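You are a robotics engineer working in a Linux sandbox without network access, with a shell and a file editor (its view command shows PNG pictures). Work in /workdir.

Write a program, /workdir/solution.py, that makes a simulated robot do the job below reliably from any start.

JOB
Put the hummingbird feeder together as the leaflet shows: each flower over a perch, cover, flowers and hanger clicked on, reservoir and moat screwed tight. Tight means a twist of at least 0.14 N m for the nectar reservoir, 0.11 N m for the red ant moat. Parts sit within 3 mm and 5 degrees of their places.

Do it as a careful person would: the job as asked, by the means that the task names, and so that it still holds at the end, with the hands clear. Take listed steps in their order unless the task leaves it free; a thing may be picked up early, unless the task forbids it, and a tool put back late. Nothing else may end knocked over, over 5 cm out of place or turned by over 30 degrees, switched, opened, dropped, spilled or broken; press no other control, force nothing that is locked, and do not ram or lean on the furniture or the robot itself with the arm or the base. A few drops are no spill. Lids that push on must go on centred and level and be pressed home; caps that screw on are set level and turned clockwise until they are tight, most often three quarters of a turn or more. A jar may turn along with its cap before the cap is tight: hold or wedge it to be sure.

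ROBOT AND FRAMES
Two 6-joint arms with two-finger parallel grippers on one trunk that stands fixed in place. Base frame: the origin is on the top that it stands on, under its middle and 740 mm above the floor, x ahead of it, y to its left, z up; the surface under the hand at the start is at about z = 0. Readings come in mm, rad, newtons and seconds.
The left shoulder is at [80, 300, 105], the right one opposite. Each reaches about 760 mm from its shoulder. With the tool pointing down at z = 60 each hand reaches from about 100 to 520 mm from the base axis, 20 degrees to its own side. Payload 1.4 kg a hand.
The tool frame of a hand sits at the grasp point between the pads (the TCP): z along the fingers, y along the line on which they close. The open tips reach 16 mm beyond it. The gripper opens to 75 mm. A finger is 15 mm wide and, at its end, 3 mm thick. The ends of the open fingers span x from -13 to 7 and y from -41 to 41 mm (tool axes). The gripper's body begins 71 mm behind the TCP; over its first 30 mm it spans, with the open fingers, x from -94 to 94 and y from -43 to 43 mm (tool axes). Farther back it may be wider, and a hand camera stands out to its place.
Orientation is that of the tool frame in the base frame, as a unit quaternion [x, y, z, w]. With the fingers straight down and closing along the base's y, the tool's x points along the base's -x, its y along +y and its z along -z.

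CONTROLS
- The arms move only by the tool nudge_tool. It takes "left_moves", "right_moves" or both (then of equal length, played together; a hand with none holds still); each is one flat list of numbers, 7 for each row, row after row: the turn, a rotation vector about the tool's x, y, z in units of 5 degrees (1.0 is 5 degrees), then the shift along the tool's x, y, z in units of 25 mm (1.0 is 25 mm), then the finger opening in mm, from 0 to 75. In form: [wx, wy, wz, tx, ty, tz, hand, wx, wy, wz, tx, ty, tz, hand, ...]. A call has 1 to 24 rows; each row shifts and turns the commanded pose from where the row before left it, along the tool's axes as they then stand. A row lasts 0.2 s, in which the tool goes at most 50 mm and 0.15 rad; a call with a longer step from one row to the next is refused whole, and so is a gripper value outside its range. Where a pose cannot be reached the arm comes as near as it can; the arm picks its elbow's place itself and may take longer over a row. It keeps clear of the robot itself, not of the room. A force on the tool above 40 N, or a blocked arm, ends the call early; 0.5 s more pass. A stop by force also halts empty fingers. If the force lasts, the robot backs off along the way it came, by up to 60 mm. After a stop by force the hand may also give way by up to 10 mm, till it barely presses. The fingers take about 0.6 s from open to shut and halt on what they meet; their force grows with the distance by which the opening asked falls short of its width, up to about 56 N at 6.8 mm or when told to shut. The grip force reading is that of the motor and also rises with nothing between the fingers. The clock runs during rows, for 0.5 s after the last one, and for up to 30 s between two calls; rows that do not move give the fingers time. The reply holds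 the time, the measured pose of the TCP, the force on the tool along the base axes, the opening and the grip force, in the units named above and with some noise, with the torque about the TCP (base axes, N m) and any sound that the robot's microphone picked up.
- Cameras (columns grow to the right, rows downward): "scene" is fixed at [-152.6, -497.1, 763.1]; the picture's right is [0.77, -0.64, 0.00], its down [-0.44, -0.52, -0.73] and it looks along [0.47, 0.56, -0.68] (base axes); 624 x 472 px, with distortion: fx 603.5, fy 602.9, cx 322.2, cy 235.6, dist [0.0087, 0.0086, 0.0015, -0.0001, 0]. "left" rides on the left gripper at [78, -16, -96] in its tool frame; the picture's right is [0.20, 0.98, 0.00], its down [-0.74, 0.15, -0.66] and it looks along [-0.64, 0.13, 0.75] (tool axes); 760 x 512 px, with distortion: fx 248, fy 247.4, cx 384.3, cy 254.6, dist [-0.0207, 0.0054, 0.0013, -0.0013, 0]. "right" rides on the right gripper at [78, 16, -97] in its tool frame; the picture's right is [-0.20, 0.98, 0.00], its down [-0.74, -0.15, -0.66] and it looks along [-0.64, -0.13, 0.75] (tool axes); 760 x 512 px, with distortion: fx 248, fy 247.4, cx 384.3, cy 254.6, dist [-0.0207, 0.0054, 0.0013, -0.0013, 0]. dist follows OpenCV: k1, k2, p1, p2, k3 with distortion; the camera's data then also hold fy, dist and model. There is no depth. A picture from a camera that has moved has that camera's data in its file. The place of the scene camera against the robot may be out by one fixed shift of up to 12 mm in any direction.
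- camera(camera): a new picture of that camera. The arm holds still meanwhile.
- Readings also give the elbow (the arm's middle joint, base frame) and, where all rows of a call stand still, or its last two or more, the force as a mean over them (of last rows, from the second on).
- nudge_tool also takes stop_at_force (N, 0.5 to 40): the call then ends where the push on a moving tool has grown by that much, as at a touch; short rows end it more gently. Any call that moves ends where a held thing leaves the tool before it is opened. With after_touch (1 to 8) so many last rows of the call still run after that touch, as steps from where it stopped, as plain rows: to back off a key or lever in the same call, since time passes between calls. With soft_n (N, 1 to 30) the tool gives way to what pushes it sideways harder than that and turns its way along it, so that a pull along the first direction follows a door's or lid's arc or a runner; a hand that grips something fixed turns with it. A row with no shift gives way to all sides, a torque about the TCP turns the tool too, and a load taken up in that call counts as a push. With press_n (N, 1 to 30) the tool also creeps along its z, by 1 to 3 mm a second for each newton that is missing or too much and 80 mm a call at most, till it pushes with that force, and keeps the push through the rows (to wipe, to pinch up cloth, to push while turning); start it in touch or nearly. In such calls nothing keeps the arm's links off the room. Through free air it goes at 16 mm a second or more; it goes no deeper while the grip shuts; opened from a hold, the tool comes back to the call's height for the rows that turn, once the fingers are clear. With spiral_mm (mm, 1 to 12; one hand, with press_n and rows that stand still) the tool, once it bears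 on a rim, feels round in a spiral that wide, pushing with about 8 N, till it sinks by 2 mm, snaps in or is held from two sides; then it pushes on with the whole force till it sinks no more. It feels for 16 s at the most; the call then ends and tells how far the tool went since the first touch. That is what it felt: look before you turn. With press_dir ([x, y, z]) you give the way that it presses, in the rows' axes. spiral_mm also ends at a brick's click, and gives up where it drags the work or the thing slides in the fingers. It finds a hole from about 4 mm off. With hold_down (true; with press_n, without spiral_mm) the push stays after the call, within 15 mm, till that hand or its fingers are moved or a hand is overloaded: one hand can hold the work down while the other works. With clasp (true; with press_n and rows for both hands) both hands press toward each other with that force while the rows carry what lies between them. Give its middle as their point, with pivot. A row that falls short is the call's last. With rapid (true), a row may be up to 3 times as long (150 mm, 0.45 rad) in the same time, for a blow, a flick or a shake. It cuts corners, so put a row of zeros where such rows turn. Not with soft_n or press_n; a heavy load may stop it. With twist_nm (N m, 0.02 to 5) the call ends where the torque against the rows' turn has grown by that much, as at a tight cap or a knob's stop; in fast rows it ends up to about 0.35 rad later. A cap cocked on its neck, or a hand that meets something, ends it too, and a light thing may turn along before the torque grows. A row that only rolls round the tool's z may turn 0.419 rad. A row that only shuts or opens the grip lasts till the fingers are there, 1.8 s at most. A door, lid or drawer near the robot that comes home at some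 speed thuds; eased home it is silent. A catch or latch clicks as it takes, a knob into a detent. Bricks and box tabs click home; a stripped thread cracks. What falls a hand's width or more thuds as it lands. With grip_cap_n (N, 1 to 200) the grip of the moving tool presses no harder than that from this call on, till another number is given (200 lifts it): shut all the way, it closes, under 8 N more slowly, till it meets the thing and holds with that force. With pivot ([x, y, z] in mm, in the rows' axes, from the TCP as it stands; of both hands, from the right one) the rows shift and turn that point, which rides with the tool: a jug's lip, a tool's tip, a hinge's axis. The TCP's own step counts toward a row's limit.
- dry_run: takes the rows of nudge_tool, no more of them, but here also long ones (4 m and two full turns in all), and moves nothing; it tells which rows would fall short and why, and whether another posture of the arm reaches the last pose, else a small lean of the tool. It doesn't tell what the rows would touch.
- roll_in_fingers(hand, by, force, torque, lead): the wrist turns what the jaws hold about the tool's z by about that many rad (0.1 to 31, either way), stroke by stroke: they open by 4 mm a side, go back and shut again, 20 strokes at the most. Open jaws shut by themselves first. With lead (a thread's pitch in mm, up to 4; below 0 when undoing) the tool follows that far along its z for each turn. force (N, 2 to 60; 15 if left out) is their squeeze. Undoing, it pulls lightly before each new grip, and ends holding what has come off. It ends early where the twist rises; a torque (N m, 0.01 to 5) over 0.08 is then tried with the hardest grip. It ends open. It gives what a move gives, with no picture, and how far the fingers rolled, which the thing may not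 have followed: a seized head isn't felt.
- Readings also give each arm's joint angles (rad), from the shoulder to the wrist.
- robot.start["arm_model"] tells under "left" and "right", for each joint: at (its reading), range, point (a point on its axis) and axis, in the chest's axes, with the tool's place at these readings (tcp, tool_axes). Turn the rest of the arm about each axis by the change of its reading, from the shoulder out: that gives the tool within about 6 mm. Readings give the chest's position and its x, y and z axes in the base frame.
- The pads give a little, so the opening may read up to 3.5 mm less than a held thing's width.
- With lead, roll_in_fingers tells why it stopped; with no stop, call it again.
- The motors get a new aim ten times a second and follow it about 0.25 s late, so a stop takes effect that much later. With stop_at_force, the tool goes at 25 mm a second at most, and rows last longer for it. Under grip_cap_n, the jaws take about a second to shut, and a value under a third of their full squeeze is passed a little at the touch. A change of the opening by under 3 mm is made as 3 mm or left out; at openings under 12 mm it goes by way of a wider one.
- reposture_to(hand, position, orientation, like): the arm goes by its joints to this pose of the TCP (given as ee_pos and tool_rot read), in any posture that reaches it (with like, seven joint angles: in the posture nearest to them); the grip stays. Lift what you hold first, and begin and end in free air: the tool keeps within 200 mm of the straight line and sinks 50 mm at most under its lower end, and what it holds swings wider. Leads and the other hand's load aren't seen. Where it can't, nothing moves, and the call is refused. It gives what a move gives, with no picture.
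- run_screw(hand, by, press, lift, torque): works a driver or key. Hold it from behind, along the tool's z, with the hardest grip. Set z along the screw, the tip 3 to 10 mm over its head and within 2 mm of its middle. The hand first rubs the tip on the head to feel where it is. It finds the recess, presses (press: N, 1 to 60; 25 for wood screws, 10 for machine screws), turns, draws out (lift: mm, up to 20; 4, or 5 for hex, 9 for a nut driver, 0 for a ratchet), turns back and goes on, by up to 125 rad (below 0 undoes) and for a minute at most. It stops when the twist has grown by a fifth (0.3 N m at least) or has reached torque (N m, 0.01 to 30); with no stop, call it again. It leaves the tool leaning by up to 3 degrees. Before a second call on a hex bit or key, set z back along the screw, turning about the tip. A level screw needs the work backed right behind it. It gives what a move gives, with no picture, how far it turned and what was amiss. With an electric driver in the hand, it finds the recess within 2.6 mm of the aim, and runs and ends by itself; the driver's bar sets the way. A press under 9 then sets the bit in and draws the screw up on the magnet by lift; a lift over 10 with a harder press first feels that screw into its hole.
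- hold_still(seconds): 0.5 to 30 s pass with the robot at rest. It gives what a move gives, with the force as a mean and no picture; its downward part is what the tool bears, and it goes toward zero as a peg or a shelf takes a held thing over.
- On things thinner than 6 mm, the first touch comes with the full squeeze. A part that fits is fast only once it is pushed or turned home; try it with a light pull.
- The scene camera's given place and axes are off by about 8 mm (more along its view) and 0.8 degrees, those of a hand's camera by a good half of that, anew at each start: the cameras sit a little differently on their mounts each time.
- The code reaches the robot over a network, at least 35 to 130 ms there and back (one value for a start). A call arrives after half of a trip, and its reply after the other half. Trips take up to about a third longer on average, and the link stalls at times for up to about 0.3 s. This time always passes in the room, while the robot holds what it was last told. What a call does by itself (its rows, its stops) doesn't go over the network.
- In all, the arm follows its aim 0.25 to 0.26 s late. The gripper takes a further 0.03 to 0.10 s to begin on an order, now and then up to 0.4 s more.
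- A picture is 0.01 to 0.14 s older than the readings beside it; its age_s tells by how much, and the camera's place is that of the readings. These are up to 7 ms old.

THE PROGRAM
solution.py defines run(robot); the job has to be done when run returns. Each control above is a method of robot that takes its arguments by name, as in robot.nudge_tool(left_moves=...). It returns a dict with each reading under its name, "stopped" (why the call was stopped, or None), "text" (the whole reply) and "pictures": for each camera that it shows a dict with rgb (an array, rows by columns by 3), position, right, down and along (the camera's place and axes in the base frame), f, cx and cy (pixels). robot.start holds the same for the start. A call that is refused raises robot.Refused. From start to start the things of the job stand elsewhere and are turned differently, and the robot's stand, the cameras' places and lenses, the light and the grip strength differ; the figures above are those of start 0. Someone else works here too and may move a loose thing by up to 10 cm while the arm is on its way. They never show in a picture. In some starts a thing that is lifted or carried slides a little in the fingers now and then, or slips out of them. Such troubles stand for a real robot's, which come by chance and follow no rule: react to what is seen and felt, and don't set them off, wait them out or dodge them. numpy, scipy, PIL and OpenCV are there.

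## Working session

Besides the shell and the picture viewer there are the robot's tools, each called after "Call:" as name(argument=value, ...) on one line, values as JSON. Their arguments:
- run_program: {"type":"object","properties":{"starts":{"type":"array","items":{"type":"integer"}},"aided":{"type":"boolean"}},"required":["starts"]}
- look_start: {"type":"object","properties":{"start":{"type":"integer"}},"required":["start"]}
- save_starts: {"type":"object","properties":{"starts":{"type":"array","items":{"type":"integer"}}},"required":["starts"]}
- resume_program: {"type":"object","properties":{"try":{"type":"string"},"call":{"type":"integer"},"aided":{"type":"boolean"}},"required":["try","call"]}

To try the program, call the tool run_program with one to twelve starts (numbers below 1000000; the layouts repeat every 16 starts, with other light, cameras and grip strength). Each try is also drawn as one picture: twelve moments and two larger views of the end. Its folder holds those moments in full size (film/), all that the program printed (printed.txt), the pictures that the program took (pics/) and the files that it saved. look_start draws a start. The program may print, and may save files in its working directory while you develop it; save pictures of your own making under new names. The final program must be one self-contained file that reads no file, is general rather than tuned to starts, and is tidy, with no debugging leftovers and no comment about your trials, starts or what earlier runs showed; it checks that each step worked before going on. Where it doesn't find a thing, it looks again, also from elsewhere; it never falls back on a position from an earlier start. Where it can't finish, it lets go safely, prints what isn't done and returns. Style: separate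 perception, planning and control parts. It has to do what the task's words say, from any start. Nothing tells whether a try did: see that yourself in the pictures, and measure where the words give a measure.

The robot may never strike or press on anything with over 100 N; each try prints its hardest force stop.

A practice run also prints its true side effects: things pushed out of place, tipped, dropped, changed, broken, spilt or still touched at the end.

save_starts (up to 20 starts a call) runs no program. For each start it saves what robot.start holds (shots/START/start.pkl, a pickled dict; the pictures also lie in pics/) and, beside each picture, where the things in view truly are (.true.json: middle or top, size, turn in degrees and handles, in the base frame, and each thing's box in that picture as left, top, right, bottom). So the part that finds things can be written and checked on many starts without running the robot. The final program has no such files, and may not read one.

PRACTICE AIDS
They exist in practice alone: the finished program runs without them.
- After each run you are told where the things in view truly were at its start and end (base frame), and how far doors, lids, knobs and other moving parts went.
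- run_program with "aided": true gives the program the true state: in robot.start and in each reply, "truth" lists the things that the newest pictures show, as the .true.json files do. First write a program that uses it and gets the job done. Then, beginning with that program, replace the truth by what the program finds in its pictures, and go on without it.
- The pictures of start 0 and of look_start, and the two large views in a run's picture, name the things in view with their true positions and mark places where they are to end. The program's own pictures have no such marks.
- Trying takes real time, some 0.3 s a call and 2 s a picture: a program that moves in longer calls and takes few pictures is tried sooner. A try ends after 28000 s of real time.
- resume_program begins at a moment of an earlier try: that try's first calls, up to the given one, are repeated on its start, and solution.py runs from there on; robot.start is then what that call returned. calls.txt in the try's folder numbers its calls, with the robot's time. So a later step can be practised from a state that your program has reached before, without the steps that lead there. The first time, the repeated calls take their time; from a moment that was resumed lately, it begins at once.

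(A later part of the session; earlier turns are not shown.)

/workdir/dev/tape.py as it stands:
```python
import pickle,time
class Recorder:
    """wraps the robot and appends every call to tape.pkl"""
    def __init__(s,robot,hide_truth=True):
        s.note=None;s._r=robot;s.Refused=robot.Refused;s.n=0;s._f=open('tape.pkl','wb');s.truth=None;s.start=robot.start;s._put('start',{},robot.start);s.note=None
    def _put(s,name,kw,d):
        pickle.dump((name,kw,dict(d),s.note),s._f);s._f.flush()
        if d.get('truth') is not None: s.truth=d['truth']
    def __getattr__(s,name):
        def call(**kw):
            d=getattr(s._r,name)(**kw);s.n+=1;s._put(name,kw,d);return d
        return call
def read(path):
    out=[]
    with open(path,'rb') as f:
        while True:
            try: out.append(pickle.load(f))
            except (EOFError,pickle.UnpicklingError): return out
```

```bash
cd /workdir && cat dev/ba.py dev/shapes.py dev/eng.py dev/fitfing.py
```

```text
import sys;sys.path.insert(0,'/workdir/dev')
from lib1 import *
from shapes import *
from sheet import sheet
import json,copy
things=json.load(open('shots/0/pics/000_scene.true.json'))['things']
def true_pose(t):
    k=KIND[t['name']];c=np.array(t['centre'],float);a=np.radians(t['yaw'])
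    if k=='perch': R=Rz(a);return T(R,np.r_[c[:2],0]-R@[13.7,0,0])
    if k=='bottle':
        u=Rz(np.radians(32))@[1,0,0];R=np.array([np.cross([0,0,1],u),[0,0,1],u]).T;return T(R,c-u*74.5)
    if k=='hanger':
        u=Rz(np.radians(-88))@[np.cos(.19),0,-np.sin(.19)];x=Rz(a)@[1,0,0];R=np.array([x,np.cross(u,x),u]).T;return T(R,c-u*31.5)
    return T(Rz(a),np.r_[c[:2],0])
def load(run='004'):
    init=pickle.load(open('/tmp/init.pkl','rb'));cams=[]
    for k,side,e in pickle.load(open(f'runs/{run}_start0/log.pkl','rb')):
        if k!='pic':continue
        c=Cam(e['pic']);c.side=side;c.q=e['q'];c.tag=e['tag'];c.w=e['w'];c.p=e['p'];c.R=e['R'];x=init[side]
        c.M=inv(T(*fk(side,c.q)[::-1]))@c.T;c.T=T(*fk(side,c.q+x[:6])[::-1])@c.M@T(rv(x[6:9]),x[9:12]);c.Ti=c.T.copy();cams.append(c)
    objs=[dict(kind=KIND[t['name']],T=true_pose(t),T0=true_pose(t)) for t in things if t['name'] in KIND]
    return cams,objs
def collect(c,objs,meshes,R,maxd=330,sp=3):
    Ci=inv(c.T);bodies=[(fingers(c.w+3),inv(c.M))];idx=[]
    for j,o in enumerate(objs):
        m=meshes[o['kind']];M=Ci@o['T'];C=app(M,m.mid)
        if C[2]+m.rad>40 and np.linalg.norm(C)<maxd+150 and abs(C[0])<1.6*C[2]+2*m.rad and abs(C[1])<1.1*C[2]+2*m.rad: bodies.append((m,M));idx.append(j)
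    out=[]
    for b,j in enumerate(idx,1):
        if np.linalg.norm(app(bodies[b][1],bodies[b][0].mid))>maxd: continue
        o=outline(c,bodies,b,sp)
        if o is None or len(o['u'])<8: continue
        kind=objs[j]['kind'];o['plain']=o['behind']<0
        o['off'],o['e']=measure(c,o,R,HUE[kind],o['plain']&(kind!='bottle'));o['j']=j;out.append(o)
    return out
def overlay(c,O,centre,half,size=500):
    s=size/(2*half);M=np.array([[-s,0,size/2+s*centre[0]],[0,-s,size/2+s*centre[1]]],float)
    im=cv2.warpAffine(c.rgb,M,(size,size),flags=cv2.INTER_CUBIC);im=(255*(im/255.)**0.7).astype(np.uint8)
    for o in O:
        for u,n,f,e in zip(o['u'],o['n'],o['off'],o['e']):
            a=(M@np.r_[u,1]*16).astype(int);b=(M@np.r_[u+n*f,1]*16).astype(int)
            if e>2: cv2.line(im,tuple(a),tuple(b),(0,255,255),1,cv2.LINE_AA,4)
            cv2.circle(im,tuple(a),20,(0,0,255),-1,cv2.LINE_AA,4)
    return im
def step(cams,objs,P,R,free_shape=(),free_obj=True,kinds=None,sig=0.5,fixed=()):
    meshes={k:Mesh(pieces(k,P[k])) for k in P}
    sp=[(k,n) for k in free_shape for n in P[k] if (k,n) not in fixed];dV={}
    for k,n in sp:
        d=dict(P[k]);d[n]+=0.01;dV[k,n]=(np.vstack([v for v,f in pieces(k,d)])-meshes[k].V)/0.01
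    nc,no=len(cams),len(objs);N=6*(nc+no)+len(sp);H=np.zeros((N,N));g=np.zeros(N);allr=[]
    for i,c in enumerate(cams):
        c.O=collect(c,objs,meshes,R)
        for o in c.O:
            ob=objs[o['j']];k=ob['kind']
            if kinds and k not in kinds: continue
            C=o['C'];n=o['n']*c.f;G=np.c_[n,-(n*C[:,:2]).sum(1)/C[:,2]]/C[:,2:]
            M=inv(c.T)@ob['T'];Go=G@M[:3,:3];X=app(inv(M),C)
            cols=list(range(6*i,6*i+6))+list(range(6*(nc+o['j']),6*(nc+o['j'])+6));J=[-np.cross(C,G),-G,np.cross(X,Go),Go]
            for z,(kk,nn) in enumerate(sp):
                if kk==k:
                    d=dV[k,nn];d=d[o['E'][:,0]]*(1-o['t'][:,None])+d[o['E'][:,1]]*o['t'][:,None];J.append((d*Go).sum(1)[:,None]);cols.append(6*(nc+no)+z)
            J=np.hstack(J);r=o['off'];w=np.clip(o['e']/8,0,1)**2/(1+(r/(R/3))**2)*np.where(o['plain'],1,0.5)/sig**2/4
            H[np.ix_(cols,cols)]+=J.T@(J*w[:,None]);g[cols]+=J.T@(w*r);allr+=list(r[o['e']>5])
        D_=inv(c.T)@c.Ti;W=np.r_[[1/0.03**2]*3,[1/6**2]*3];H[range(6*i,6*i+6),range(6*i,6*i+6)]+=W;g[6*i:6*i+6]+=W*np.r_[logR(D_[:3,:3]),D_[:3,3]]
    for j,ob in enumerate(objs):
        a=6*(nc+j);D_=inv(ob['T'])@ob['T0'];lying=ob['kind'] in('bottle','hanger')
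        s=np.array([.1,.1,.1,3,3,3] if lying else [1e-4,1e-4,.01,.3 if ob['kind']!='perch' else .5,.3,0.01])
        if not free_obj: s=s*1e-3
        H[range(a,a+6),range(a,a+6)]+=1/s**2;g[a:a+6]+=np.r_[logR(D_[:3,:3]),D_[:3,3]]/s**2
    for z in range(len(sp)): H[6*(nc+no)+z,6*(nc+no)+z]+=1/(1. if sp[z][1] not in('a0','a1') else .03)**2
    x=np.linalg.solve(H,g)
    for i,c in enumerate(cams): c.T=c.T@T(rv(x[6*i:6*i+3]),x[6*i+3:6*i+6]);c.H=H[6*i:6*i+6,6*i:6*i+6]
    for j,ob in enumerate(objs): a=6*(nc+j);ob['T']=ob['T']@T(rv(x[a:a+3]),x[a+3:a+6])
    for z,(k,n) in enumerate(sp): P[k][n]+=x[6*(nc+no)+z]
    print('R',R,'med',np.median(np.abs(allr)).round(3),len(allr),flush=True)
def show(cams,objs,P,kinds,fn,per=4,size=500,which=None):
    ims=[]
    for k in kinds:
        m=Mesh(pieces(k,P[k]));cs=[c for c in cams if KIND.get(c.tag)==k]
        cs=[cs[i] for i in which] if which else cs[::max(1,len(cs)//per)][:per] if len(cs)!=6 else [cs[i] for i in(0,2,3,4)][:per]
        for c in cs:
            ob=min((o for o in objs if o['kind']==k),key=lambda o:np.linalg.norm(o['T'][:3,3]-c.p));X=app(ob['T'],m.V);u=c.proj(X);u=np.clip(u,0,[760,512])
            ims.append(overlay(c,c.O,(u.min(0)+u.max(0))/2,np.ptp(u,axis=0).max()*0.58,size))
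    sheet(ims,per,fn)
from eng import *
P0=dict(
 basin=dict(R=67,Ri=64,H=26,Rb=67,zf=5,Rf=63.5,rp=5,hp=19.5,lw=8.5,lr=92.3,lh=4.1,pr=84,pw=3.4,ph=20.7),
 cover=dict(R=70.5,h0=6,h=9.5,hd=10.5,Rc=18.7,Ri=14.5,H=29,sr=48.5,rs=3.8,sh=18.5,st=20,rd=2),
 baffle=dict(R=35,h=2.5,Rh=10,Ri=5.3,H=18),
 perch=dict(R=7.8,H=19,hw=3.7,aw=2.9,ah=3.5,bx=32,br=2.9,bl=22,bz=3),
 flower=dict(pc=7.2,pr=7,H=22,h=14,rs=8.7,ro=3.7),
 moat=dict(R=24,Ri=21,H=26,zf=4.5,rp=9,hp=28,rq=3.8,hq=39.5),
 hanger=dict(R=14,h=3,rb=8.5,hb=17,rc=6.5,hc=19.5,w=2.2,zc=46,rr=14,z0=27.5,a0=-0.7,a1=3.56),
 block=dict(w=40,h=7,R=30,Ri=14.7,H=26),
 bottle=dict(rn=13.9,z1=17,rf=18.3,z2=21,r2=14.5,z3=25,R=29,z4=50,z5=121.3,r6=25,z6=129,r7=18.6,z7=132.5,z8=135.3,rs=3.8,H=149))
PH=0
class D:
    def __init__(s,d): s.__dict__.update(d)
def pieces(kind,d):
    p=D(d)
    if kind=='basin':
        out=[lathe([(p.Rb,0),(p.R,p.H),(p.Ri,p.H),(p.Rf,p.zf)],72),lathe([(p.rp,p.zf),(p.rp,p.hp)],16)]
        for k in range(4):
            M=T(Rz(k*np.pi/2+np.pi/4));sq=lambda w,z:np.c_[rect(p.pr-w,p.pr+w,-w,w),[z]*4]
            out+=[moved(prism(rect(65,p.lr,-p.lw,p.lw),0,p.lh),M),moved(skin([sq(p.pw,p.lh),sq(p.pw,p.ph)]),M)]
        return out
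    if kind=='cover':
        return [lathe([(p.R,p.h0),(p.R,p.h),(p.Rc,p.hd),(p.Rc,p.H),(p.Ri,p.H),(p.Ri,1)],72)]+[lathe([(p.rs,p.h),(p.rs,p.sh),(3,p.st),(p.rd,p.st),(p.rd,p.st+.1)],16,(p.sr*np.cos(a),p.sr*np.sin(a))) for a in np.arange(4)*np.pi/2+np.pi/4]
    if kind=='baffle': return [lathe([(p.R,0),(p.R,p.h),(p.Rh,p.h),(p.Rh,p.H),(p.Ri,p.H),(p.Ri,1)],40)]
    if kind=='perch':
        a=np.arange(24)*np.pi/12;c=np.c_[np.cos(a),np.sin(a)];sq=c/abs(c).max(1)[:,None]*p.hw;ring=lambda xy,z:np.c_[xy,np.full(24,z)]
        bar=lathe([(p.br*.5,-p.bl+.4),(p.br*.87,-p.bl+1.5),(p.br,-p.bl+3),(p.br,p.bl-3),(p.br*.87,p.bl-1.5),(p.br*.5,p.bl-.4)],12)
        return [skin([ring(c*p.R,0),ring(c*p.R,p.H),ring(sq,p.H),ring(sq,1)]),moved(lathe([(p.aw,6),(p.aw,p.bx)],12),T(rv([0,np.pi/2,0]),(0,0,p.ah))),moved(bar,T(rv([np.pi/2,0,0]),(p.bx,0,p.bz)))]
    if kind=='flower':
        a=np.arange(48)*np.pi/24;b=(a+PH)%(np.pi/3)-np.pi/6;r=p.pc*np.cos(b)+np.sqrt(p.pr**2-(p.pc*np.sin(b))**2)
        return [prism(np.c_[r*np.cos(a),r*np.sin(a)],p.h,p.H),lathe([(p.rs,0),(p.rs,p.h)],24),lathe([(p.ro,p.H),(p.ro,p.H+.1)],16)]
    if kind=='moat': return [lathe([(p.R,0),(p.R,p.H),(p.Ri,p.H),(p.Ri,p.zf),(p.rp,p.zf),(p.rp,p.hp),(p.rq,p.hp),(p.rq,p.hq)],40)]
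    if kind=='hanger':
        a=np.linspace(p.a0,p.a1,20);path=np.vstack([[0,0,p.hc],[0,0,p.z0],np.c_[p.rr*np.cos(a+0),0*a,p.zc+p.rr*np.sin(a)]])
        return [lathe([(p.R,0),(p.R,p.h),(p.rb,p.h),(p.rb,p.hb),(p.rc,p.hc)],24),tube(path,p.w)]
    if kind=='block': return [prism(rect(-p.w,p.w,-p.w,p.w),0,p.h),lathe([(p.R,p.h),(p.R,p.H),(p.Ri,p.H),(p.Ri,p.h)],40)]
    if kind=='bottle': return [lathe([(p.rn,0),(p.rn,p.z1),(p.rf,p.z1),(p.rf,p.z2),(p.r2,p.z2),(p.r2,p.z3),(p.R,p.z4),(p.R,p.z5),(p.r6,p.z6),(p.r7,p.z7),(p.r7,p.z8),(p.rs,p.z8),(p.rs,p.H)],32)]
def fingers(w):
    out=[]
    for sg in(1,-1):
        rings=[np.c_[rect(x0,x1,w/2,w/2+t),[z]*4] for z,x0,x1,t in((-72,-94,9,30),(-56,-94,9,28),(-42,-62,9,20),(-10,-26,9,9),(16.5,-6,8,3.5))]
        if sg<0: rings=[(r*[1,-1,1])[::-1] for r in rings]
        out.append(skin(rings))
    return Mesh(out+[prism(rect(-94,9,-55,55),-95,-65)])
KIND={'feeder basin':'basin','white baffle ring':'baffle','green perch':'perch','feeder cover':'cover','yellow flower port':'flower','nectar reservoir':'bottle','red ant moat':'moat','hanger':'hanger','drying block':'block'}
HUE=dict(basin=(0,.85,.5),cover=(0,.85,.5),moat=(0,.85,.5),perch=(0,-.85,.5),flower=(0,0,1),block=(0,.1,1),bottle=(0.,1,0),baffle=(1,0,0),hanger=(-1,0,0))
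import numpy as np, cv2
from scipy.spatial.transform import Rotation as Rot
def T(R=None,p=(0,0,0)):
    M=np.eye(4);M[:3,3]=p
    if R is not None: M[:3,:3]=R
    return M
def inv(M): return T(M[:3,:3].T,-M[:3,:3].T@M[:3,3])
def app(M,P): return np.asarray(P,float)@M[:3,:3].T+M[:3,3]
def rv(v): return cv2.Rodrigues(np.asarray(v,float))[0]
def Rz(a): c,s=np.cos(a),np.sin(a); return np.array([[c,-s,0],[s,c,0],[0,0,1]])
def skin(rings):
    rings=np.asarray(rings,float);m,n,_=rings.shape
    V=np.vstack([rings.reshape(-1,3),rings[0].mean(0),rings[-1].mean(0)])
    i=np.arange(n);j=(i+1)%n;F=[np.c_[np.full(n,m*n),j,i],np.c_[np.full(n,m*n+1),(m-1)*n+i,(m-1)*n+j]]
    for k in range(m-1):
        a,b=k*n,(k+1)*n;F+=[np.c_[a+i,a+j,b+j],np.c_[a+i,b+j,b+i]]
    return V,np.vstack(F)
def lathe(prof,n=32,at=(0,0)):
    a=np.arange(n)*2*np.pi/n;k=1+(np.pi/n)**2/3
    return skin([np.c_[at[0]+k*r*np.cos(a),at[1]+k*r*np.sin(a),np.full(n,z)] for r,z in prof])
def prism(poly,z0,z1): return skin([np.c_[poly,np.full(len(poly),z)] for z in(z0,z1)])
def rect(x0,x1,y0,y1): return np.array([[x0,y0],[x1,y0],[x1,y1],[x0,y1]],float)
def tube(path,r,n=12):
    path=np.asarray(path,float);t=np.gradient(path,axis=0);t/=np.linalg.norm(t,axis=1)[:,None]
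    a=np.arange(n)*2*np.pi/n;y=np.array([0,1.,0]);u=np.cross(y,t)
    return skin([p+r*(np.outer(np.cos(a),x)+np.outer(np.sin(a),y)) for p,x in zip(path,u)])
def moved(piece,M): return app(M,piece[0]),piece[1]
class Mesh:
    def __init__(s,pieces):
        off=np.cumsum([0]+[len(v) for v,f in pieces])
        s.V=np.vstack([v for v,f in pieces]);s.F=np.vstack([f+o for (v,f),o in zip(pieces,off)])
        a,b,c=s.V[s.F].transpose(1,0,2);n=np.cross(b-a,c-a);s.N=n/(np.linalg.norm(n,axis=1)[:,None]+1e-12);s.D=(s.N*a).sum(1)
        e=np.vstack([s.F[:,[0,1]],s.F[:,[1,2]],s.F[:,[2,0]]]);f=np.tile(np.arange(len(s.F)),3)
        o=np.lexsort((e[:,0]>e[:,1],e.max(1),e.min(1)));E=e[o][::2];EF=f[o].reshape(-1,2)
        d=(s.N[EF[:,0]]*s.N[EF[:,1]]).sum(1);k=d<0.99999
        s.E=E[k];s.EF=EF[k];s.crease=d[k]<0.72
        s.mid=(s.V.min(0)+s.V.max(0))/2;s.rad=np.linalg.norm(s.V-s.mid,axis=1).max()
class Cam:
    def __init__(s,pic):
        s.rgb=pic['rgb'];s.f=np.array([pic['f'],pic['fy']]);s.c=np.array([pic['cx'],pic['cy']]);s.k=np.array(pic['dist'],float)
        U,_,Vt=np.linalg.svd(np.array([pic['right'],pic['down'],pic['along']]).T);s.T=T(U@Vt,pic['position']);s.T0=s.T.copy()
        s._lab=None
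    @property
    def lab(s):
        if s._lab is None: s._lab=cv2.cvtColor(s.rgb.astype(np.float32)/255,cv2.COLOR_RGB2Lab)
        return s._lab
    def pix(s,c):
        x,y=c[...,0]/c[...,2],c[...,1]/c[...,2];k1,k2,p1,p2,k3=s.k;r2=x*x+y*y;k=1+r2*(k1+r2*(k2+r2*k3))
        return np.stack([x*k+2*p1*x*y+p2*(r2+2*x*x),y*k+p1*(r2+2*y*y)+2*p2*x*y],-1)*s.f+s.c
    def proj(s,P): return s.pix(app(inv(s.T),P))
    def rays(s,u):
        K=np.array([[s.f[0],0,s.c[0]],[0,s.f[1],s.c[1]],[0,0,1]]);x=cv2.undistortPoints(np.asarray(u,float).reshape(-1,1,2),K,s.k)[:,0]
        return np.c_[x,np.ones(len(x))]@s.T[:3,:3].T
    def onplane(s,u,z):
        d=s.rays(u);return s.T[:3,3]+d*((z-s.T[2,3])/d[:,2])[:,None]
def cast(xy,bodies):
    """bodies: (mesh, pose in camera). returns depth, index of the nearest body"""
    depth=np.full(len(xy),1e6);who=np.full(len(xy),-1)
    if not len(xy): return depth,who
    lo,hi=xy.min(0),xy.max(0);x32=xy.astype(np.float32)
    for b,(m,M) in enumerate(bodies):
        V=app(M,m.V);eye=-M[:3,:3].T@M[:3,3]
        F=m.F[m.N@eye>m.D];F=F[(V[F,2]>5).all(1)];z=V[F,2];t=V[F,:2]/z[...,None]
        a,c=t.min(1),t.max(1);k=((a<=hi)&(c>=lo)).all(1)
        if not k.any(): continue
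        t,z,a,c=t[k],z[k],a[k].astype(np.float32),c[k].astype(np.float32)
        i,j=np.nonzero((x32[:,None,0]>=a[:,0])&(x32[:,None,0]<=c[:,0])&(x32[:,None,1]>=a[:,1])&(x32[:,None,1]<=c[:,1]))
        d=t[j]-xy[i,None];e=d[:,[1,2,0]];g=d[:,[2,0,1]];w=e[...,0]*g[...,1]-e[...,1]*g[...,0]
        S=w.sum(1);w=w/np.where(abs(S)<1e-14,1e-14,S)[:,None];k=(w>=-1e-9).all(1)&(abs(S)>1e-14)
        zz=np.full(len(xy),1e6);np.minimum.at(zz,i[k],1/(w[k]/z[j[k]]).sum(1))
        near=zz<depth;depth[near]=zz[near];who[near]=b
    return depth,who
def outline(cam,bodies,b,spacing=3.):
    m,M=bodies[b];eye=-M[:3,:3].T@M[:3,3];front=(m.N@eye>m.D)[m.EF]
    rim=front[:,0]!=front[:,1];sel=rim|(front.all(1)&m.crease)
    E=np.where(front[:,:1],m.E,m.E[:,::-1])[sel];rim=rim[sel];V=app(M,m.V)
    k=(V[E,2]>20).all(1)&(abs(V[E,:2]/V[E,2:]).max((1,2))<2);E,rim=E[k],rim[k]
    if not len(E): return None
    u=cam.pix(V[E]);d=u[:,1]-u[:,0];l=np.linalg.norm(d,axis=1)+1e-9;cum=np.cumsum(l)
    s=np.arange(spacing/2,cum[-1],spacing);i=np.searchsorted(cum,s);t=1-(cum[i]-s)/l[i]
    C=V[E[i,0]]*(1-t[:,None])+V[E[i,1]]*t[:,None];n=np.c_[-d[i,1],d[i,0]]/l[i,None];u=cam.pix(C);h,w=cam.rgb.shape[:2]
    k=(u>5).all(1)&(u[:,0]<w-6)&(u[:,1]<h-6);i,t,C,n,u=i[k],t[k],C[k],n[k],u[k]
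    xy=C[:,:2]/C[:,2:];o=n/cam.f
    depth,who=cast(np.vstack([xy+0.05*o,xy-0.05*o,xy+2*o,xy-2*o]),bodies);depth=depth.reshape(4,-1);who=who.reshape(4,-1)
    k=(np.maximum(depth[0],depth[1])>C[:,2]-0.6)&(who[3]==b)&((who[2]==b)|(depth[2]>C[:,2]-1))
    return dict(E=E[i[k]],t=t[k],u=u[k],n=n[k],rim=rim[i[k]],behind=who[2][k],C=C[k])
def profiles(img,u,n,R,step=0.5):
    s=np.arange(-R-1.5,R+1.51,step);tg=np.c_[n[:,1],-n[:,0]]
    P=(u[:,None,None]+s[None,:,None,None]*n[:,None,None]+np.array([-1.,0,1])[None,None,:,None]*tg[:,None,None]).astype(np.float32)
    v=cv2.remap(img,P.reshape(len(u),-1,2),None,cv2.INTER_LINEAR,borderMode=cv2.BORDER_REPLICATE).reshape(len(u),len(s),3,-1).mean(2)
    return s[2:-2],(v[:,4:]-v[:,:-4]+v[:,3:-1]-v[:,1:-3])/3
def measure(cam,o,R,hue=None,plain=None,wl=0.6):
    s,g=profiles(cam.lab,o['u'],o['n'],R)
    e=np.linalg.norm(g*[wl,1,1],axis=2)
    if hue is not None:
        drop=-(g@np.array(hue,float));e=np.where(plain[:,None],np.sqrt(np.maximum(drop,0)*e),e)
    pk=(e[:,1:-1]>=e[:,:-2])&(e[:,1:-1]>e[:,2:]);sc=pk*e[:,1:-1]*np.exp(-0.5*(s[1:-1]/R)**2)
    j=sc.argmax(1)+1;r=np.arange(len(j));a,b,c=e[r,j-1],e[r,j],e[r,j+1]
    off=s[j]+0.25*(a-c)/np.minimum(a-2*b+c,-1e-6)
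    ok=sc.max(1)>0
    return np.where(ok,off,0),np.where(ok,b,0)
import sys;sys.path[:0]=['/workdir/build','/workdir/dev']
from core import *
import pickle
from sheet import sheet
np.set_printoptions(suppress=True,precision=1,linewidth=160)
# ring: zf,xf,zb,xb,tin,tout,tback
P=np.array([[[-63.4,-40,-63,-94,4,24,24],[-63.3,7,-58,-75,4,24,24],[-55,7,-54,-52,2.6,24,22],[-13.5,7,-15,-28,0,6.7,6.7],[7,7,7,-13,0,3.2,3.2],[15,7,16,-5,0,2.3,2.3]],
 [[-73,7,-70,-75,4,25,24],[-65,7,-58,-75,4,24,24],[-52,7,-54,-52,2.6,22,22],[-13.5,7,-15,-28,0,6.7,6.7],[7,7,7,-13,0,3.2,3.2],[15,7,16,-5,0,2.3,2.3]]],float)
def pieces(P,w,side):
    out=[]
    for k,sg in enumerate((-1,1)):
        rings=[[(xb,w/2,zb),(xf,w/2+ti,zf),(xf,w/2+to,zf),(xb,w/2+tb,zb)] for zf,xf,zb,xb,ti,to,tb in P[k]]
        out.append(placed(np.diag([1,sg*SIDES[side],1,1.]),loft(rings)))
    return out
def body(w,side): return [placed(np.diag([1,SIDES[side],1,1.]),p) for p in(box((-94,-5),(-46,46),(-100,-71)),box((-25,9),(w/2-34,w/2+27),(-85,-65)))]
def mount(side,d):
    M=inverse(nominal_base(side)@forward(read_joints(side,d)))@Picture(side,d['pictures'][side]).stated_pose;M[:3,3]=[78.2,-16.4*SIDES[side],-96.4];return M
V=[];mounts={}
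for s in range(16):
    d=pickle.load(open(f'/workdir/shots/{s}/start.pkl','rb'))
    for side in SIDES: mounts[s,side]=mount(side,d);V.append((s,side,75,Picture(side,d['pictures'][side])))
for k,side,e in pickle.load(open('/workdir/runs/005_start0/log.pkl','rb')):
    if k=='pic' and e['tag']=='fing' and 10<e['w']<70: V+=[(0,side,e['w'],Picture(side,e['pic']))]*2
import tape,glob
for f in sorted(glob.glob('/workdir/runs/040*/tape.pkl')):
    T=[(kw['camera'],d) for n,kw,d,_ in tape.read(f) if n=='camera' and kw['camera']!='scene']
    for side,d in(T[3],T[9]): V.append((int(f.split('start')[1].split('/')[0]),side,75,Picture(side,d['pictures'][side])))
M0=dict(mounts);keys=list(mounts);P0=P.copy();n=P.size
def vertex_weights(shape,pts):
    E=shape.vertices[shape.edges];d=E[:,1]-E[:,0];t=np.clip(((pts[:,None]-E[:,0])*d).sum(2)/(d*d).sum(1),0,1);j=norm(pts[:,None]-E[:,0]-t[...,None]*d).argmin(1);return shape.edges[j],t[np.arange(len(j)),j]
for it,(R,free) in enumerate([(14,0),(12,0),(10,0),(8,0),(6,0),(4,0),(6,1),(5,1),(4,1),(3,1),(3,1),(2,1),(2,1),(2,1)]):
    H=np.zeros((n+6*len(keys),)*2);g=np.zeros(len(H));res=[];show=[]
    dV={}
    for side in SIDES:
        base=np.vstack([v for v,f in pieces(P,0,side)]);dV[side]=np.array([np.vstack([v for v,f in pieces(P+e.reshape(P.shape),0,side)])-base for e in np.eye(n)])
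    for s,side,w,pic in V:
        sh=Shape(pieces(P,w,side));pose=inverse(mounts[s,side]);o=trace(pic,[(sh,pose),(Shape(body(w,side)),pose)],0);o=o[(o.behind<0)|((o.behind==0)&(o.points[:,0]>4)&(o.points[:,2]<-62)&(o.points[:,1]*SIDES[side]<0)&(it>3))]
        u=pic.pixels(apply(pose,o.points));off,e=find_edges(pic,u,o.normals,np.outer(o.behind<0,[1,0,0]),R)
        J=edge_jacobian(pic,pose,o);E,t=vertex_weights(sh,o.points);D=dV[side][:,E[:,0]]*(1-t[:,None])+dV[side][:,E[:,1]]*t[:,None]
        J=np.c_[(D*J[:,3:]).sum(2).T*free,J];c=np.r_[np.arange(n),n+6*keys.index((s,side))+np.arange(6)];wt=np.clip(e/6,0,1)**2/(1+(off/(R/3))**2)
        H[np.ix_(c,c)]+=J.T@(J*wt[:,None]);g[c]+=J.T@(wt*off);res+=list(off[e>4]);show.append((pic,u,o.normals,off,e))
    for i,k in enumerate(keys):
        c=n+6*i+np.arange(6);A=adjoint(inverse(mounts[k]));W=np.diag(1/np.r_[[.008]*3,[2.7]*3]**2)*10;x=to_twist(inverse(M0[k])@mounts[k]);H[np.ix_(c,c)]+=A.T@W@A;g[c]+=A.T@W@x
    sg=np.tile([4,.01,2,4,.01,3,1.],12).reshape(P.shape);sg[0,:2,4]=2;sg[:,5,0]=.1;sg[:,5,2]=.1;sg=sg.ravel()
    for a in range(21,42): H[np.ix_([a,a+42],[a,a+42])]+=1e5*np.array([[1,-1],[-1,1]])
    H[range(n),range(n)]+=10/sg**2;g[:n]+=10*(P0-P).ravel()/sg**2
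    x=np.linalg.solve(H,g);P=P+x[:n].reshape(P.shape)
    for i,k in enumerate(keys): mounts[k]=inverse(from_twist(x[n+6*i:n+6*i+6]))@mounts[k]
    print(R,np.median(np.abs(res)).round(2),end='; ')
print();print(P);D=np.array([to_twist(inverse(M0[k])@mounts[k]) for k in keys])/([DEG]*3+[1]*3)
print(D[0::2].mean(0),D[1::2].mean(0),D.std(0).round(2).tolist(),D[:2])
ims=[]
for i in(16,5,44,48):
    pic,u,nr,off,e=show[i];im=(255*np.clip(cv2.resize(pic.rgb[190:,100:660],None,fx=1.7,fy=1.7,interpolation=cv2.INTER_CUBIC)/150,0,1)**.6).astype(np.uint8)
    for a,b,c in zip(u,nr,off):
        p=lambda v:tuple((((v-[100,190]+.5)*1.7-.5)*16).astype(int).tolist());cv2.line(im,p(a),p(a+b*c),(0,255,0),1,cv2.LINE_AA,4);cv2.circle(im,p(a),16,(255,0,0),-1,cv2.LINE_AA,4)
    ims.append(im)
sheet(ims,2,'/tmp/s.png');pickle.dump((P,mounts),open('/tmp/fing.pkl','wb'))
```

```bash
cd /workdir && cat dev/lib1.py dev/lib2.py dev/errm.py dev/sheet.py dev/show.py; ls runs; ls /tmp/*.pkl
```

```text
import numpy as np, pickle, time, os
from scipy.spatial.transform import Rotation as Rot
np.set_printoptions(suppress=True,linewidth=200)
def rv(v): return Rot.from_rotvec(v).as_matrix()
def logR(R): return Rot.from_matrix(R).as_rotvec()
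def Rx(a): c,s=np.cos(a),np.sin(a); return np.array([[1,0,0],[0,c,-s],[0,s,c]])
def Ry(a): c,s=np.cos(a),np.sin(a); return np.array([[c,0,s],[0,1,0],[-s,0,c]])
def Rz(a): c,s=np.cos(a),np.sin(a); return np.array([[c,-s,0],[s,c,0],[0,0,1]])
DOWN=np.diag([-1.,1,-1])
def down(yaw=0,pitch=0): return Rz(np.radians(yaw))@Ry(-np.radians(pitch))@DOWN
SGN={'left':1,'right':-1}
LO=np.array([-2.58,-1.535,0.035,-1.535,-1.535,-2.059]);HI=np.array([2.58,2.059,3.054,1.535,1.535,2.059])
def q_from(side,j):
    s=-SGN[side]
    return np.array([s*j[0],j[1],j[3],j[4],s*(j[5]-np.pi/2),s*j[6]])
def fk(side,q):
    p=np.array([60,300*SGN[side],105.]);R=Rz(q[0]);p=p+R@[20,0,0]
    R=R@Ry(q[1]);p=p+R@[0,0,264]
    R=R@Ry(q[2]);p=p+R@[-60,0,245]
    R=R@Ry(q[3]);p=p+R@[0,0,74]
    R=R@Rx(q[4])@Rz(q[5]);return p+R@[44,0,166.3],R
def ik(side,p,R):
    W=p-R@[44,0,166.3]-[60,300*SGN[side],105.]
    q1=np.arctan2(W[1],W[0]);M=Rz(-q1)@R
    phi=np.arctan2(M[0,2],M[2,2])
    if phi<-1: phi+=2*np.pi
    q5=-np.arcsin(np.clip(M[1,2],-1,1));q6=np.arctan2(M[1,0],M[1,1])
    r=np.hypot(W[0],W[1])-20-74*np.sin(phi);z=W[2]-74*np.cos(phi)
    L2=np.hypot(60,245);g=np.arctan2(60,245)
    c=(r*r+z*z-264**2-L2**2)/(2*264*L2)
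    if abs(c)>1: return None
    e=np.arccos(c);q2=np.arctan2(r,z)-np.arctan2(L2*np.sin(e),264+L2*c);q3=e+g
    return np.array([q1,q2,q3,phi-q2-q3,q5,q6])
def ok(side,p,R,m=0.02):
    q=ik(side,np.array(p,float),R)
    return q is not None and (q>LO+m).all() and (q<HI-m).all()
LOG=[]
class Arm:
    def __init__(s,robot,side):
        s.r=robot;s.side=side;s.grip=75;s.upd(robot.start);s.cp=s.p.copy();s.cR=s.R.copy()
    def upd(s,d):
        s.d=d;s.p=np.array(d[s.side+'_ee_pos']);s.R=Rot.from_quat(d[s.side+'_tool_rot']).as_matrix();s.q=q_from(s.side,d[s.side+'_joint angles'])
    def play(s,poses,grip=None,show=True,**kw):
        if grip is not None: s.grip=grip
        for i in range(0,len(poses),24):
            rows=[]
            for p,R in poses[i:i+24]:
                rows+=list(logR(s.cR.T@R)/np.radians(5))+list(s.cR.T@(p-s.cp)/25)+[s.grip];s.cp=p;s.cR=R
            d=s.r.nudge_tool(**{s.side+'_moves':[float(x) for x in rows]},**kw);s.upd(d)
            LOG.append(('move',s.side,dict(cp=s.cp,cR=s.cR,d={k:v for k,v in d.items() if k not in('truth','text')})))
            extra={k:v for k,v in d.items() if not any(t in k for t in('_ee_pos','_tool_rot','_wrist_','_grip_w','_grasp_f','_joint a','_elbow','chest','clock','text','truth','pictures','joints allow')) and v is not None}
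            if extra: print('   !',extra)
            if d['stopped']:
                s.cp=s.p.copy();s.cR=s.R.copy();break
        if show: print(s.side,'cmd',s.cp.round(1),'err',(s.p-s.cp).round(1),'dq',np.degrees(s.q-ik(s.side,s.cp,s.cR)).round(2),'F',d[s.side+'_wrist_force'],'w',d[s.side+'_grip_width'],d[s.side+'_grasp_force'])
        return d
    def go(s,p,R,grip=None,step=30,astep=0.12,**kw):
        p=np.array(p,float)
        w=logR(s.cR.T@R);n=int(max(1,np.ceil(np.linalg.norm(p-s.cp)/step),np.ceil(np.linalg.norm(w)/astep)))
        poses=[(s.cp+(p-s.cp)*i/n,s.cR@rv(w*i/n)) for i in range(1,n+1)]
        if not all(ok(s.side,*x,0.005) for x in poses): print('UNREACHABLE',p);return None
        return s.play(poses,grip,**kw)
    def goj(s,p,R,grip=None,**kw):
        p=np.array(p,float)
        if not ok(s.side,p,R): print('UNREACHABLE',p);return None
        q0=ik(s.side,s.cp,s.cR);q1=ik(s.side,p,R);n=1
        while True:
            poses=[fk(s.side,q0+(q1-q0)*i/n) for i in range(n+1)]
            if all(np.linalg.norm(a[0]-b[0])<40 and np.linalg.norm(logR(a[1].T@b[1]))<0.14 for a,b in zip(poses,poses[1:])): break
            n+=1
        return s.play(poses[1:],grip,**kw)
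    def pic(s,tag='',cam=None):
        d=s.r.camera(camera=cam or s.side);LOG.append(('pic',cam or s.side,dict(tag=tag,pic=d['pictures'][cam or s.side],truth=d.get('truth'),q=s.q,p=s.p,R=s.R,w=s.d[s.side+'_grip_width'])));return d
def dump():
    pickle.dump(LOG,open('log.pkl','wb'))
import sys;sys.path.insert(0,'/workdir/dev')
from lib1 import rv,logR,Rx,Ry,Rz,down,SGN,LO,HI,q_from,fk,ik,Rot
import numpy as np,pickle,glob,os,cv2
from eng import T,inv,app
D=np.radians
def chain(side,q):
    p=np.array([60,300*SGN[side],105.]);A=[np.array([0,0,1.])];O=[p];R=Rz(q[0]);p=p+R@[20,0,0];C=[]
    for i,v in((1,[0,0,264]),(2,[-60,0,245]),(3,[0,0,74])):
        A.append(R[:,1]);O.append(p);R=R@Ry(q[i]);n=p+R@v;C.append((p+n)/2);p=n
    A.append(R[:,0]);O.append(p);R=R@Rx(q[4]);A.append(R[:,2]);O.append(p);R=R@Rz(q[5]);C+= [p+R@[0,0,15],p+R@[0,0,70]]
    return np.array(A),np.array(O),np.array(C)
def grav(side,q):
    A,O,C=chain(side,q);m=np.array([1.47,0.98,0.47,0.4,0.6]);t=np.zeros(6)
    for j in range(1,6):
        for k in range(j-1,5): t[j]+=A[j]@np.cross((C[k]-O[j])/1000,[0,0,-9.81*m[k]])
    return t
CAL=dict(right=dict(off=D([-0.07,1.5,-1.0,-1.2,-0.97,-2.35]),base=[0.23,-1.65,0,-2.5,-1,1],comp=D([0,0.03,0.17,0.38,1.1,0])),
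 left=dict(off=D([0.58,-0.36,-0.57,-1.8,0.81,5.94]),base=[-0.12,-0.56,0,-15.1,-5.7,-6.7],comp=D([0,0.08,-0.22,0.92,1.72,0])))
def baseT(side):
    b=CAL[side]['base'];B=T(None,[60,300*SGN[side],0]);return B@T(rv(D(b[:3])),b[3:])@inv(B)
def model(side,q):
    c=CAL[side];return baseT(side)@T(*fk(side,q+c['off']+c['comp']*grav(side,q))[::-1])
def solve(side,X,m=0.01):
    c=CAL[side];Y=inv(baseT(side))@X;q0=ik(side,Y[:3,3],Y[:3,:3])
    if q0 is None: return None
    q=q0-c['off']
    for i in range(2): q=q0-c['off']-c['comp']*grav(side,q)
    return q if (q>LO+m).all() and (q<HI-m).all() else None
SKIP=('_ee_pos','_tool_rot','_wrist_','_grip_w','_grasp_f','_joint a','_elbow','chest','clock','text','truth','pictures','joints allow','mean force','stops so far','stopped in row')
DB=D([.04,.1,.2,.4,.45,.35])
class Rig:
    def __init__(s,robot,resume=None):
        s.r=robot;s.n=0;s.log=[];s.hist={};s.pics=[];s.L=Arm(s,'left');s.R=Arm(s,'right');s.truth={}
        if resume:
            h=pickle.load(open(f'/workdir/runs/{resume[0]}/hist.pkl','rb'));s.hist=h;s.n=resume[1]
            for a,st in zip((s.L,s.R),h[s.n]): a.cp,a.cR,a.grip,a.bias=st;a.upd(st_d) if False else None
        if 'left_ee_pos' in robot.start: s.upd(robot.start)
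        if not resume:
            for a in(s.L,s.R): a.cp=a.p.copy();a.cR=a.Rm.copy()
    def upd(s,d):
        s.d=d
        for a in(s.L,s.R): a.upd(d)
    def call(s,name,**kw):
        d=getattr(s.r,name)(**kw);s.n+=1
        if 'left_ee_pos' in d: s.upd(d)
        extra={k:v for k,v in d.items() if not any(t in k for t in SKIP) and v is not None and k!='taken'}
        if extra: print(f'   [{s.n}]',str(extra).replace('; the commanded pose is now the measured one','')[:260])
        if 'left_ee_pos' in d: s.log.append((name,{k:v for k,v in kw.items() if 'moves' not in k},[(a.qc,a.q,a.F,a.M,d.get(a.side+'_mean force')) for a in(s.L,s.R)]));pickle.dump(s.log,open('calls.pkl','wb'))
        return d
    def save(s):
        s.hist[s.n]=[(a.cp,a.cR,a.grip,a.bias.copy()) for a in(s.L,s.R)];pickle.dump(s.hist,open('hist.pkl','wb'))
    def mark(s,tag):
        s.call('hold_still',seconds=0.5);s.save();print('== MARK',tag,s.n)
    def pic(s,cam,tag='',names=()):
        d=s.call('camera',camera=cam);p=d['pictures'][cam];a=s.L if cam=='left' else s.R
        s.pics.append(dict(cam=cam,tag=tag,pic=p,q=a.q,w=a.w,truth=d.get('truth')));pickle.dump(s.pics,open('pics.pkl','wb'))
        for t in d.get('truth') or []:
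            if any(n in t['name'] for n in names) and np.linalg.norm(np.array(t['centre'][:2])-a.X[:2,3])<(330 if t['name'] not in('green perch','yellow flower port') else 40): print('     T',tag,t['name'],t['centre'],'yaw',t['yaw'],'tilt',t['tilt'],t['foot_top_z'])
        return d
class Arm:
    def __init__(s,rig,side): s.g=rig;s.side=side;s.grip=75;s.bias=np.zeros(6);s.slack=np.zeros(6)
    def upd(s,d):
        k=s.side;s.p=np.array(d[k+'_ee_pos']);s.Rm=Rot.from_quat(d[k+'_tool_rot']).as_matrix();s.q=q_from(k,d[k+'_joint angles'])
        q=ik(k,s.p,s.Rm)
        s.w=d[k+'_grip_width'];s.gf=d[k+'_grasp_force'];s.F=np.array(d[k+'_wrist_force']);s.M=np.array(d[k+'_wrist_torque']);s.X=model(k,s.q)
    @property
    def qc(s): return ik(s.side,s.cp,s.cR)
    @property
    def Xc(s): return model(s.side,s.qc-s.bias)
    def rep(s,tag,X=None):
        e='' if X is None else f'err {(s.X[:3,3]-X[:3,3]).round(1)} {np.degrees(logR(s.X[:3,:3]@X[:3,:3].T)).round(1)}'
        print(f'[{s.g.n}]',s.side[0],tag,'p',s.X[:3,3].round(1),e,'F',s.F,'M',s.M,'w',s.w,s.gf)
    def rows(s,qs):
        rows=[]
        for q in qs:
            s.slack=np.clip(s.slack+q+s.bias-s.qc,-DB,DB);p,R=fk(s.side,q+s.bias);rows+=list(logR(s.cR.T@R)/D(5))+list(s.cR.T@(p-s.cp)/25)+[s.grip];s.cp=p;s.cR=R
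        return [float(x) for x in rows]
    def resync(s): s.cp=s.p.copy();s.cR=s.Rm.copy();s.bias=np.zeros(6);s.slack=np.zeros(6)
    def play(s,qs,**kw):
        for i in range(0,len(qs),24):
            d=s.g.call('nudge_tool',**{s.side+'_moves':s.rows(qs[i:i+24])},**kw)
            if d['stopped']: s.resync();break
        return d
    def line(s,X,step=25,astep=.1,grip=None,**kw):
        if grip is not None: s.grip=grip
        A=s.Xc;w=logR(A[:3,:3].T@X[:3,:3]);n=int(max(1,np.ceil(np.linalg.norm(X[:3,3]-A[:3,3])/step),np.ceil(np.linalg.norm(w)/astep)))
        qs=[solve(s.side,T(A[:3,:3]@rv(w*i/n),A[:3,3]+(X[:3,3]-A[:3,3])*i/n)) for i in range(1,n+1)]
        assert all(q is not None for q in qs),'unreachable line'
        return s.play(qs+qs[-1:],**kw)
    def joint(s,X,grip=None,**kw):
        if grip is not None: s.grip=grip
        q1=solve(s.side,X);assert q1 is not None,'unreachable'
        s.bias=np.zeros(6);q0=s.qc;n=1
        while True:
            qs=[q0+(q1-q0)*i/n for i in range(n+1)];P=[fk(s.side,q) for q in qs]
            if all(np.linalg.norm(a[0]-b[0])<35 and np.linalg.norm(logR(a[1].T@b[1]))<0.13 for a,b in zip(P,P[1:])): break
            n+=1
        return s.play(qs[1:]+[q1],**kw)
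    def settle(s,X,n=4,tol=.8):
        q=solve(s.side,X);es=[]
        for i in range(n):
            es.append(round(np.linalg.norm(s.X[:3,3]-X[:3,3]),1))
            if es[-1]<tol and abs(q-s.q).max()<D(.7): break
            e=q-s.q;s.bias=s.qc-q+np.where(abs(e)>D(.1),.9*e+DB*np.sign(e)-s.slack,0);s.bias=np.clip(s.bias,-D(3),D(3));s.play([q,q])
        s.rep(f'settle{[float(e) for e in es]}',X)
    def hand(s,w,**kw):
        s.grip=w;d=s.g.call('nudge_tool',**{s.side+'_moves':[0,0,0,0,0,0,w]*2},**kw);s.rep('hand');return d
    def dn(s): return [float(x) for x in -s.X[2,:3]]
    def turn(s,c,deg,step=5,dz=0,**kw):
        A=s.Xc;n=int(np.ceil(abs(deg)/step));C=T(None,c)
        qs=[solve(s.side,up(C@T(Rz(D(deg*i/n)))@inv(C)@A,dz*i/n)) for i in range(1,n+1)];assert all(q is not None for q in qs),'turn'
        y0=s.X[:3,:3];d=s.play(qs,**kw);s.rep('turn %.1f'%np.degrees(logR(s.X[:3,:3]@y0.T)[2]));return d
    def press(s,n,rows=8,**kw):
        d=s.g.call('nudge_tool',**{s.side+'_moves':[0,0,0,0,0,0,s.grip]*rows},press_n=n,press_dir=s.dn(),**kw);s.rep(f'press{n}')
        return d
def P(p,yaw=0,pitch=0): return T(down(yaw,pitch),p)
def up(X,h): return T(None,[0,0,h])@X
K=np.array([350,350,350,11,11,11.])
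def tq(side,q,p,F):
    A,O,C=chain(side,q);return np.array([a@np.cross((p-o)/1000,F) for a,o in zip(A,O)])
def push(s,X,f,f0,ahead=0,rows=4):
    """hold orientation of X, zero lateral force, f down"""
    c=CAL[s.side]['comp'];p=X[:3,3]+X[:3,2]*ahead
    t0=tq(s.side,s.q,p,[0,0,-f0]);t1=tq(s.side,s.q,p,[0,0,-f])
    now=model(s.side,s.q-c*t0);Y=T(X[:3,:3],app(now,[0,0,ahead])-X[:3,2]*ahead)
    q=solve(s.side,Y)+t1*(c+1/K);s.bias=np.zeros(6);q0=s.qc
    d=s.play([q0+(q-q0)*k/rows for k in range(1,rows+1)]+[q,q,q]);now=model(s.side,s.q-c*t1)
    print('   push',f,'p',now[:3,3].round(1),'rot',np.degrees(logR(now[:3,:3]@X[:3,:3].T)).round(1),'F',d.get(s.side+'_mean force'),'M',s.M);return d
import sys;sys.path.insert(0,'/workdir/dev')
from ba import *
from scipy.optimize import least_squares
def chain(side,q):
    p=np.array([60,300*SGN[side],105.]);A=[np.array([0,0,1.])];O=[p];R=Rz(q[0]);p=p+R@[20,0,0];C=[]
    for i,v in((1,[0,0,264]),(2,[-60,0,245]),(3,[0,0,74])):
        A.append(R[:,1]);O.append(p);R=R@Ry(q[i]);n=p+R@v;C.append((p+n)/2);p=n
    A.append(R[:,0]);O.append(p);R=R@Rx(q[4]);A.append(R[:,2]);O.append(p);R=R@Rz(q[5]);C+= [p+R@[0,0,15],p+R@[0,0,70]]
    return np.array(A),np.array(O),np.array(C)
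def grav(side,q):
    A,O,C=chain(side,q);m=np.array([1.47,0.98,0.47,0.4,0.6]);t=np.zeros(6)
    for j in range(1,6):
        for k in range(j-1,5): t[j]+=A[j]@np.cross((C[k]-O[j])/1000,[0,0,-9.81*m[k]])
    return t
def fitm(D,parts,verbose=True):
    side=D[0]['side'];M=D[0]['M'];names=[];sig=[]
    S=dict(off=[.05]*6,mount=[.008]*3+[4]*3,comp=[.01]*4,base=[.01]*3+[5]*3,scale=[.02]*6,back=[.01]*6,sin=[.01]*12,gs=[.01]*4,fr=[.5]*6)
    for k in parts: names+=[k]*len(S[k]);sig+=S[k]
    names=np.array(names);sig=np.array(sig)
    for d in D: d['g']=grav(side,d['q']);d['L']=np.linalg.cholesky(np.linalg.inv(np.linalg.inv(d['H'])+np.diag([.001**2]*3+[.2**2]*3))).T
    def pose(x,d):
        g=lambda k:x[names==k];q=d['q'].copy()
        if 'off' in parts:q+=g('off')
        if 'comp' in parts:q[1:5]+=g('comp')*d['g'][1:5]
        if 'gs' in parts:q[1:5]+=g('gs')*np.tanh(d['g'][1:5]/0.15)
        if 'scale' in parts:q+=g('scale')*d['q']
        if 'sin' in parts:q+=g('sin')[:6]*np.sin(d['q'])+g('sin')[6:]*np.cos(d['q'])
        if 'back' in parts:q+=g('back')*d['dir']
        if 'fr' in parts:q+=g('fr')*d['dq']
        X=T(*fk(side,q)[::-1])@M
        if 'mount' in parts:X=X@T(rv(g('mount')[:3]),g('mount')[3:])
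        if 'base' in parts:B=T(None,[60,300*SGN[side],0]);X=B@T(rv(g('base')[:3]),g('base')[3:])@inv(B)@X
        return X
    def err(x,d): E=inv(d['T'])@pose(x,d);return np.r_[logR(E[:3,:3]),E[:3,3]]
    s=least_squares(lambda z:np.r_[np.concatenate([d['L']@err(z*sig,d) for d in D]),z],np.zeros(len(sig)),loss='soft_l1',f_scale=2);x=s.x*sig
    E=np.array([err(x,d) for d in D])
    print(side,parts,'cost %.0f'%s.cost,'rms deg',np.degrees(E[:,:3].std(0)).round(2),'mm',E[:,3:].std(0).round(2))
    if verbose:
        for k in parts: v=x[names==k];print('     ',k,np.where(sig[names==k]<.1,np.degrees(v),v).round(2))
    return x,pose
import sys;sys.path.insert(0,'/workdir/dev')
from lib1 import *
import cv2
def proj(pic,P):
    R=np.array([pic['right'],pic['down'],pic['along']]);c=(np.atleast_2d(P)-pic['position'])@R.T
    K=np.array([[pic['f'],0,pic['cx']],[0,pic['fy'],pic['cy']],[0,0,1]])
    return cv2.projectPoints(c.astype(float),np.zeros(3),np.zeros(3),K,np.array(pic['dist'],float))[0][:,0]
def sheet(ims,cols,fn):
    h=max(i.shape[0] for i in ims);w=max(i.shape[1] for i in ims);rows=-(-len(ims)//cols)
    W=np.zeros((rows*h,cols*w,3),np.uint8)
    for k,i in enumerate(ims): W[k//cols*h:k//cols*h+i.shape[0],k%cols*w:k%cols*w+i.shape[1]]=i
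    cv2.imwrite(fn,W[...,::-1])
def crop(rgb,c,half,size,gamma=1):
    s=size/(2*half);M=np.array([[-s,0,size/2+s*c[0]],[0,-s,size/2+s*c[1]]],float)
    o=cv2.warpAffine(rgb,M,(size,size),flags=cv2.INTER_CUBIC)
    return (255*(o/255.)**gamma).astype(np.uint8)
def lookat(pic,P,halfmm,size,gamma=0.7):
    P=np.array(P,float);a=P-pic['position'];D=np.linalg.norm(a);a/=D
    r=np.cross(-np.array(pic['down']),a);r=-r/np.linalg.norm(r);r=np.cross(a,pic['down']);r/=np.linalg.norm(r);dn=np.cross(a,r)
    g=(np.arange(size)-size/2+.5)/size*2*halfmm
    X=P+g[None,:,None]*r+g[:,None,None]*dn
    R=np.array([pic['right'],pic['down'],pic['along']]);c=(X-pic['position'])@R.T
    x=c[...,0]/c[...,2];y=c[...,1]/c[...,2];k1,k2,p1,p2,k3=pic['dist'];r2=x*x+y*y;k=1+k1*r2+k2*r2*r2
    u=pic['f']*(x*k+2*p1*x*y+p2*(r2+2*x*x))+pic['cx'];v=pic['fy']*(y*k+p1*(r2+2*y*y)+2*p2*x*y)+pic['cy']
    o=cv2.remap(pic['rgb'],u.astype(np.float32),v.astype(np.float32),cv2.INTER_CUBIC)
    return (255*(o/255.)**gamma).astype(np.uint8)
import sys;sys.path.insert(0,'/workdir/dev')
import pickle,cv2,numpy as np,glob
from sheet import sheet
run=sorted(glob.glob('/workdir/runs/*'))[-1] if sys.argv[1]=='-' else glob.glob('/workdir/runs/'+sys.argv[1]+'*')[0]
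P=pickle.load(open(run+'/pics.pkl','rb'));sel=[int(x) for x in sys.argv[2].split(',')] if len(sys.argv)>2 and sys.argv[2]!='a' else range(len(P))
half=int(sys.argv[3]) if len(sys.argv)>3 else 130
ims=[]
for i in sel:
    p=P[i];im=p['pic']['rgb']
    if p['cam']!='scene':
        cy=int(sys.argv[4]) if len(sys.argv)>4 else 250;im=im[max(0,cy-half):cy+half,384-half:384+half][::-1,::-1]
    im=cv2.resize(im,(480,480*im.shape[0]//im.shape[1]),interpolation=cv2.INTER_CUBIC);im=(255*(im/255.)**.75).astype(np.uint8)
    cv2.putText(im,f"{i} {p['cam']} {p['tag']}",(5,20),0,.6,(0,255,255),2);ims.append(im)
sheet(ims,min(4,len(ims)),'/tmp/s.png')
002_start1
003_start0
004_start0
005_start0
006_start0
007_start0
008_start0
009_start0
010_start0
011_start0
012_start0
013_start0
014_start0
015_start0
016_start0
017_start0
018_start0
019_start0
020_start0
021_start0
022_start0
023_start0
024_start0
025_start0
026_start0
027_start0
028_start0
029_start0
030_start0
031_start0
032_start0
033_start0
034_start0
035_start0
036_start0
037_start0
038_start0
039_start0
039_start1
039_start10
039_start11
039_start2
039_start3
039_start4
039_start5
039_start6
039_start7
039_start8
039_start9
040_start10
040_start11
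040_start12
040_start14
040_start2
040_start3
040_start6
040_start8
/tmp/ba.pkl
/tmp/ba2.pkl
/tmp/ba3.pkl
/tmp/fing.pkl
/tmp/init.pkl
/tmp/poses.pkl
/tmp/poses3.pkl
```

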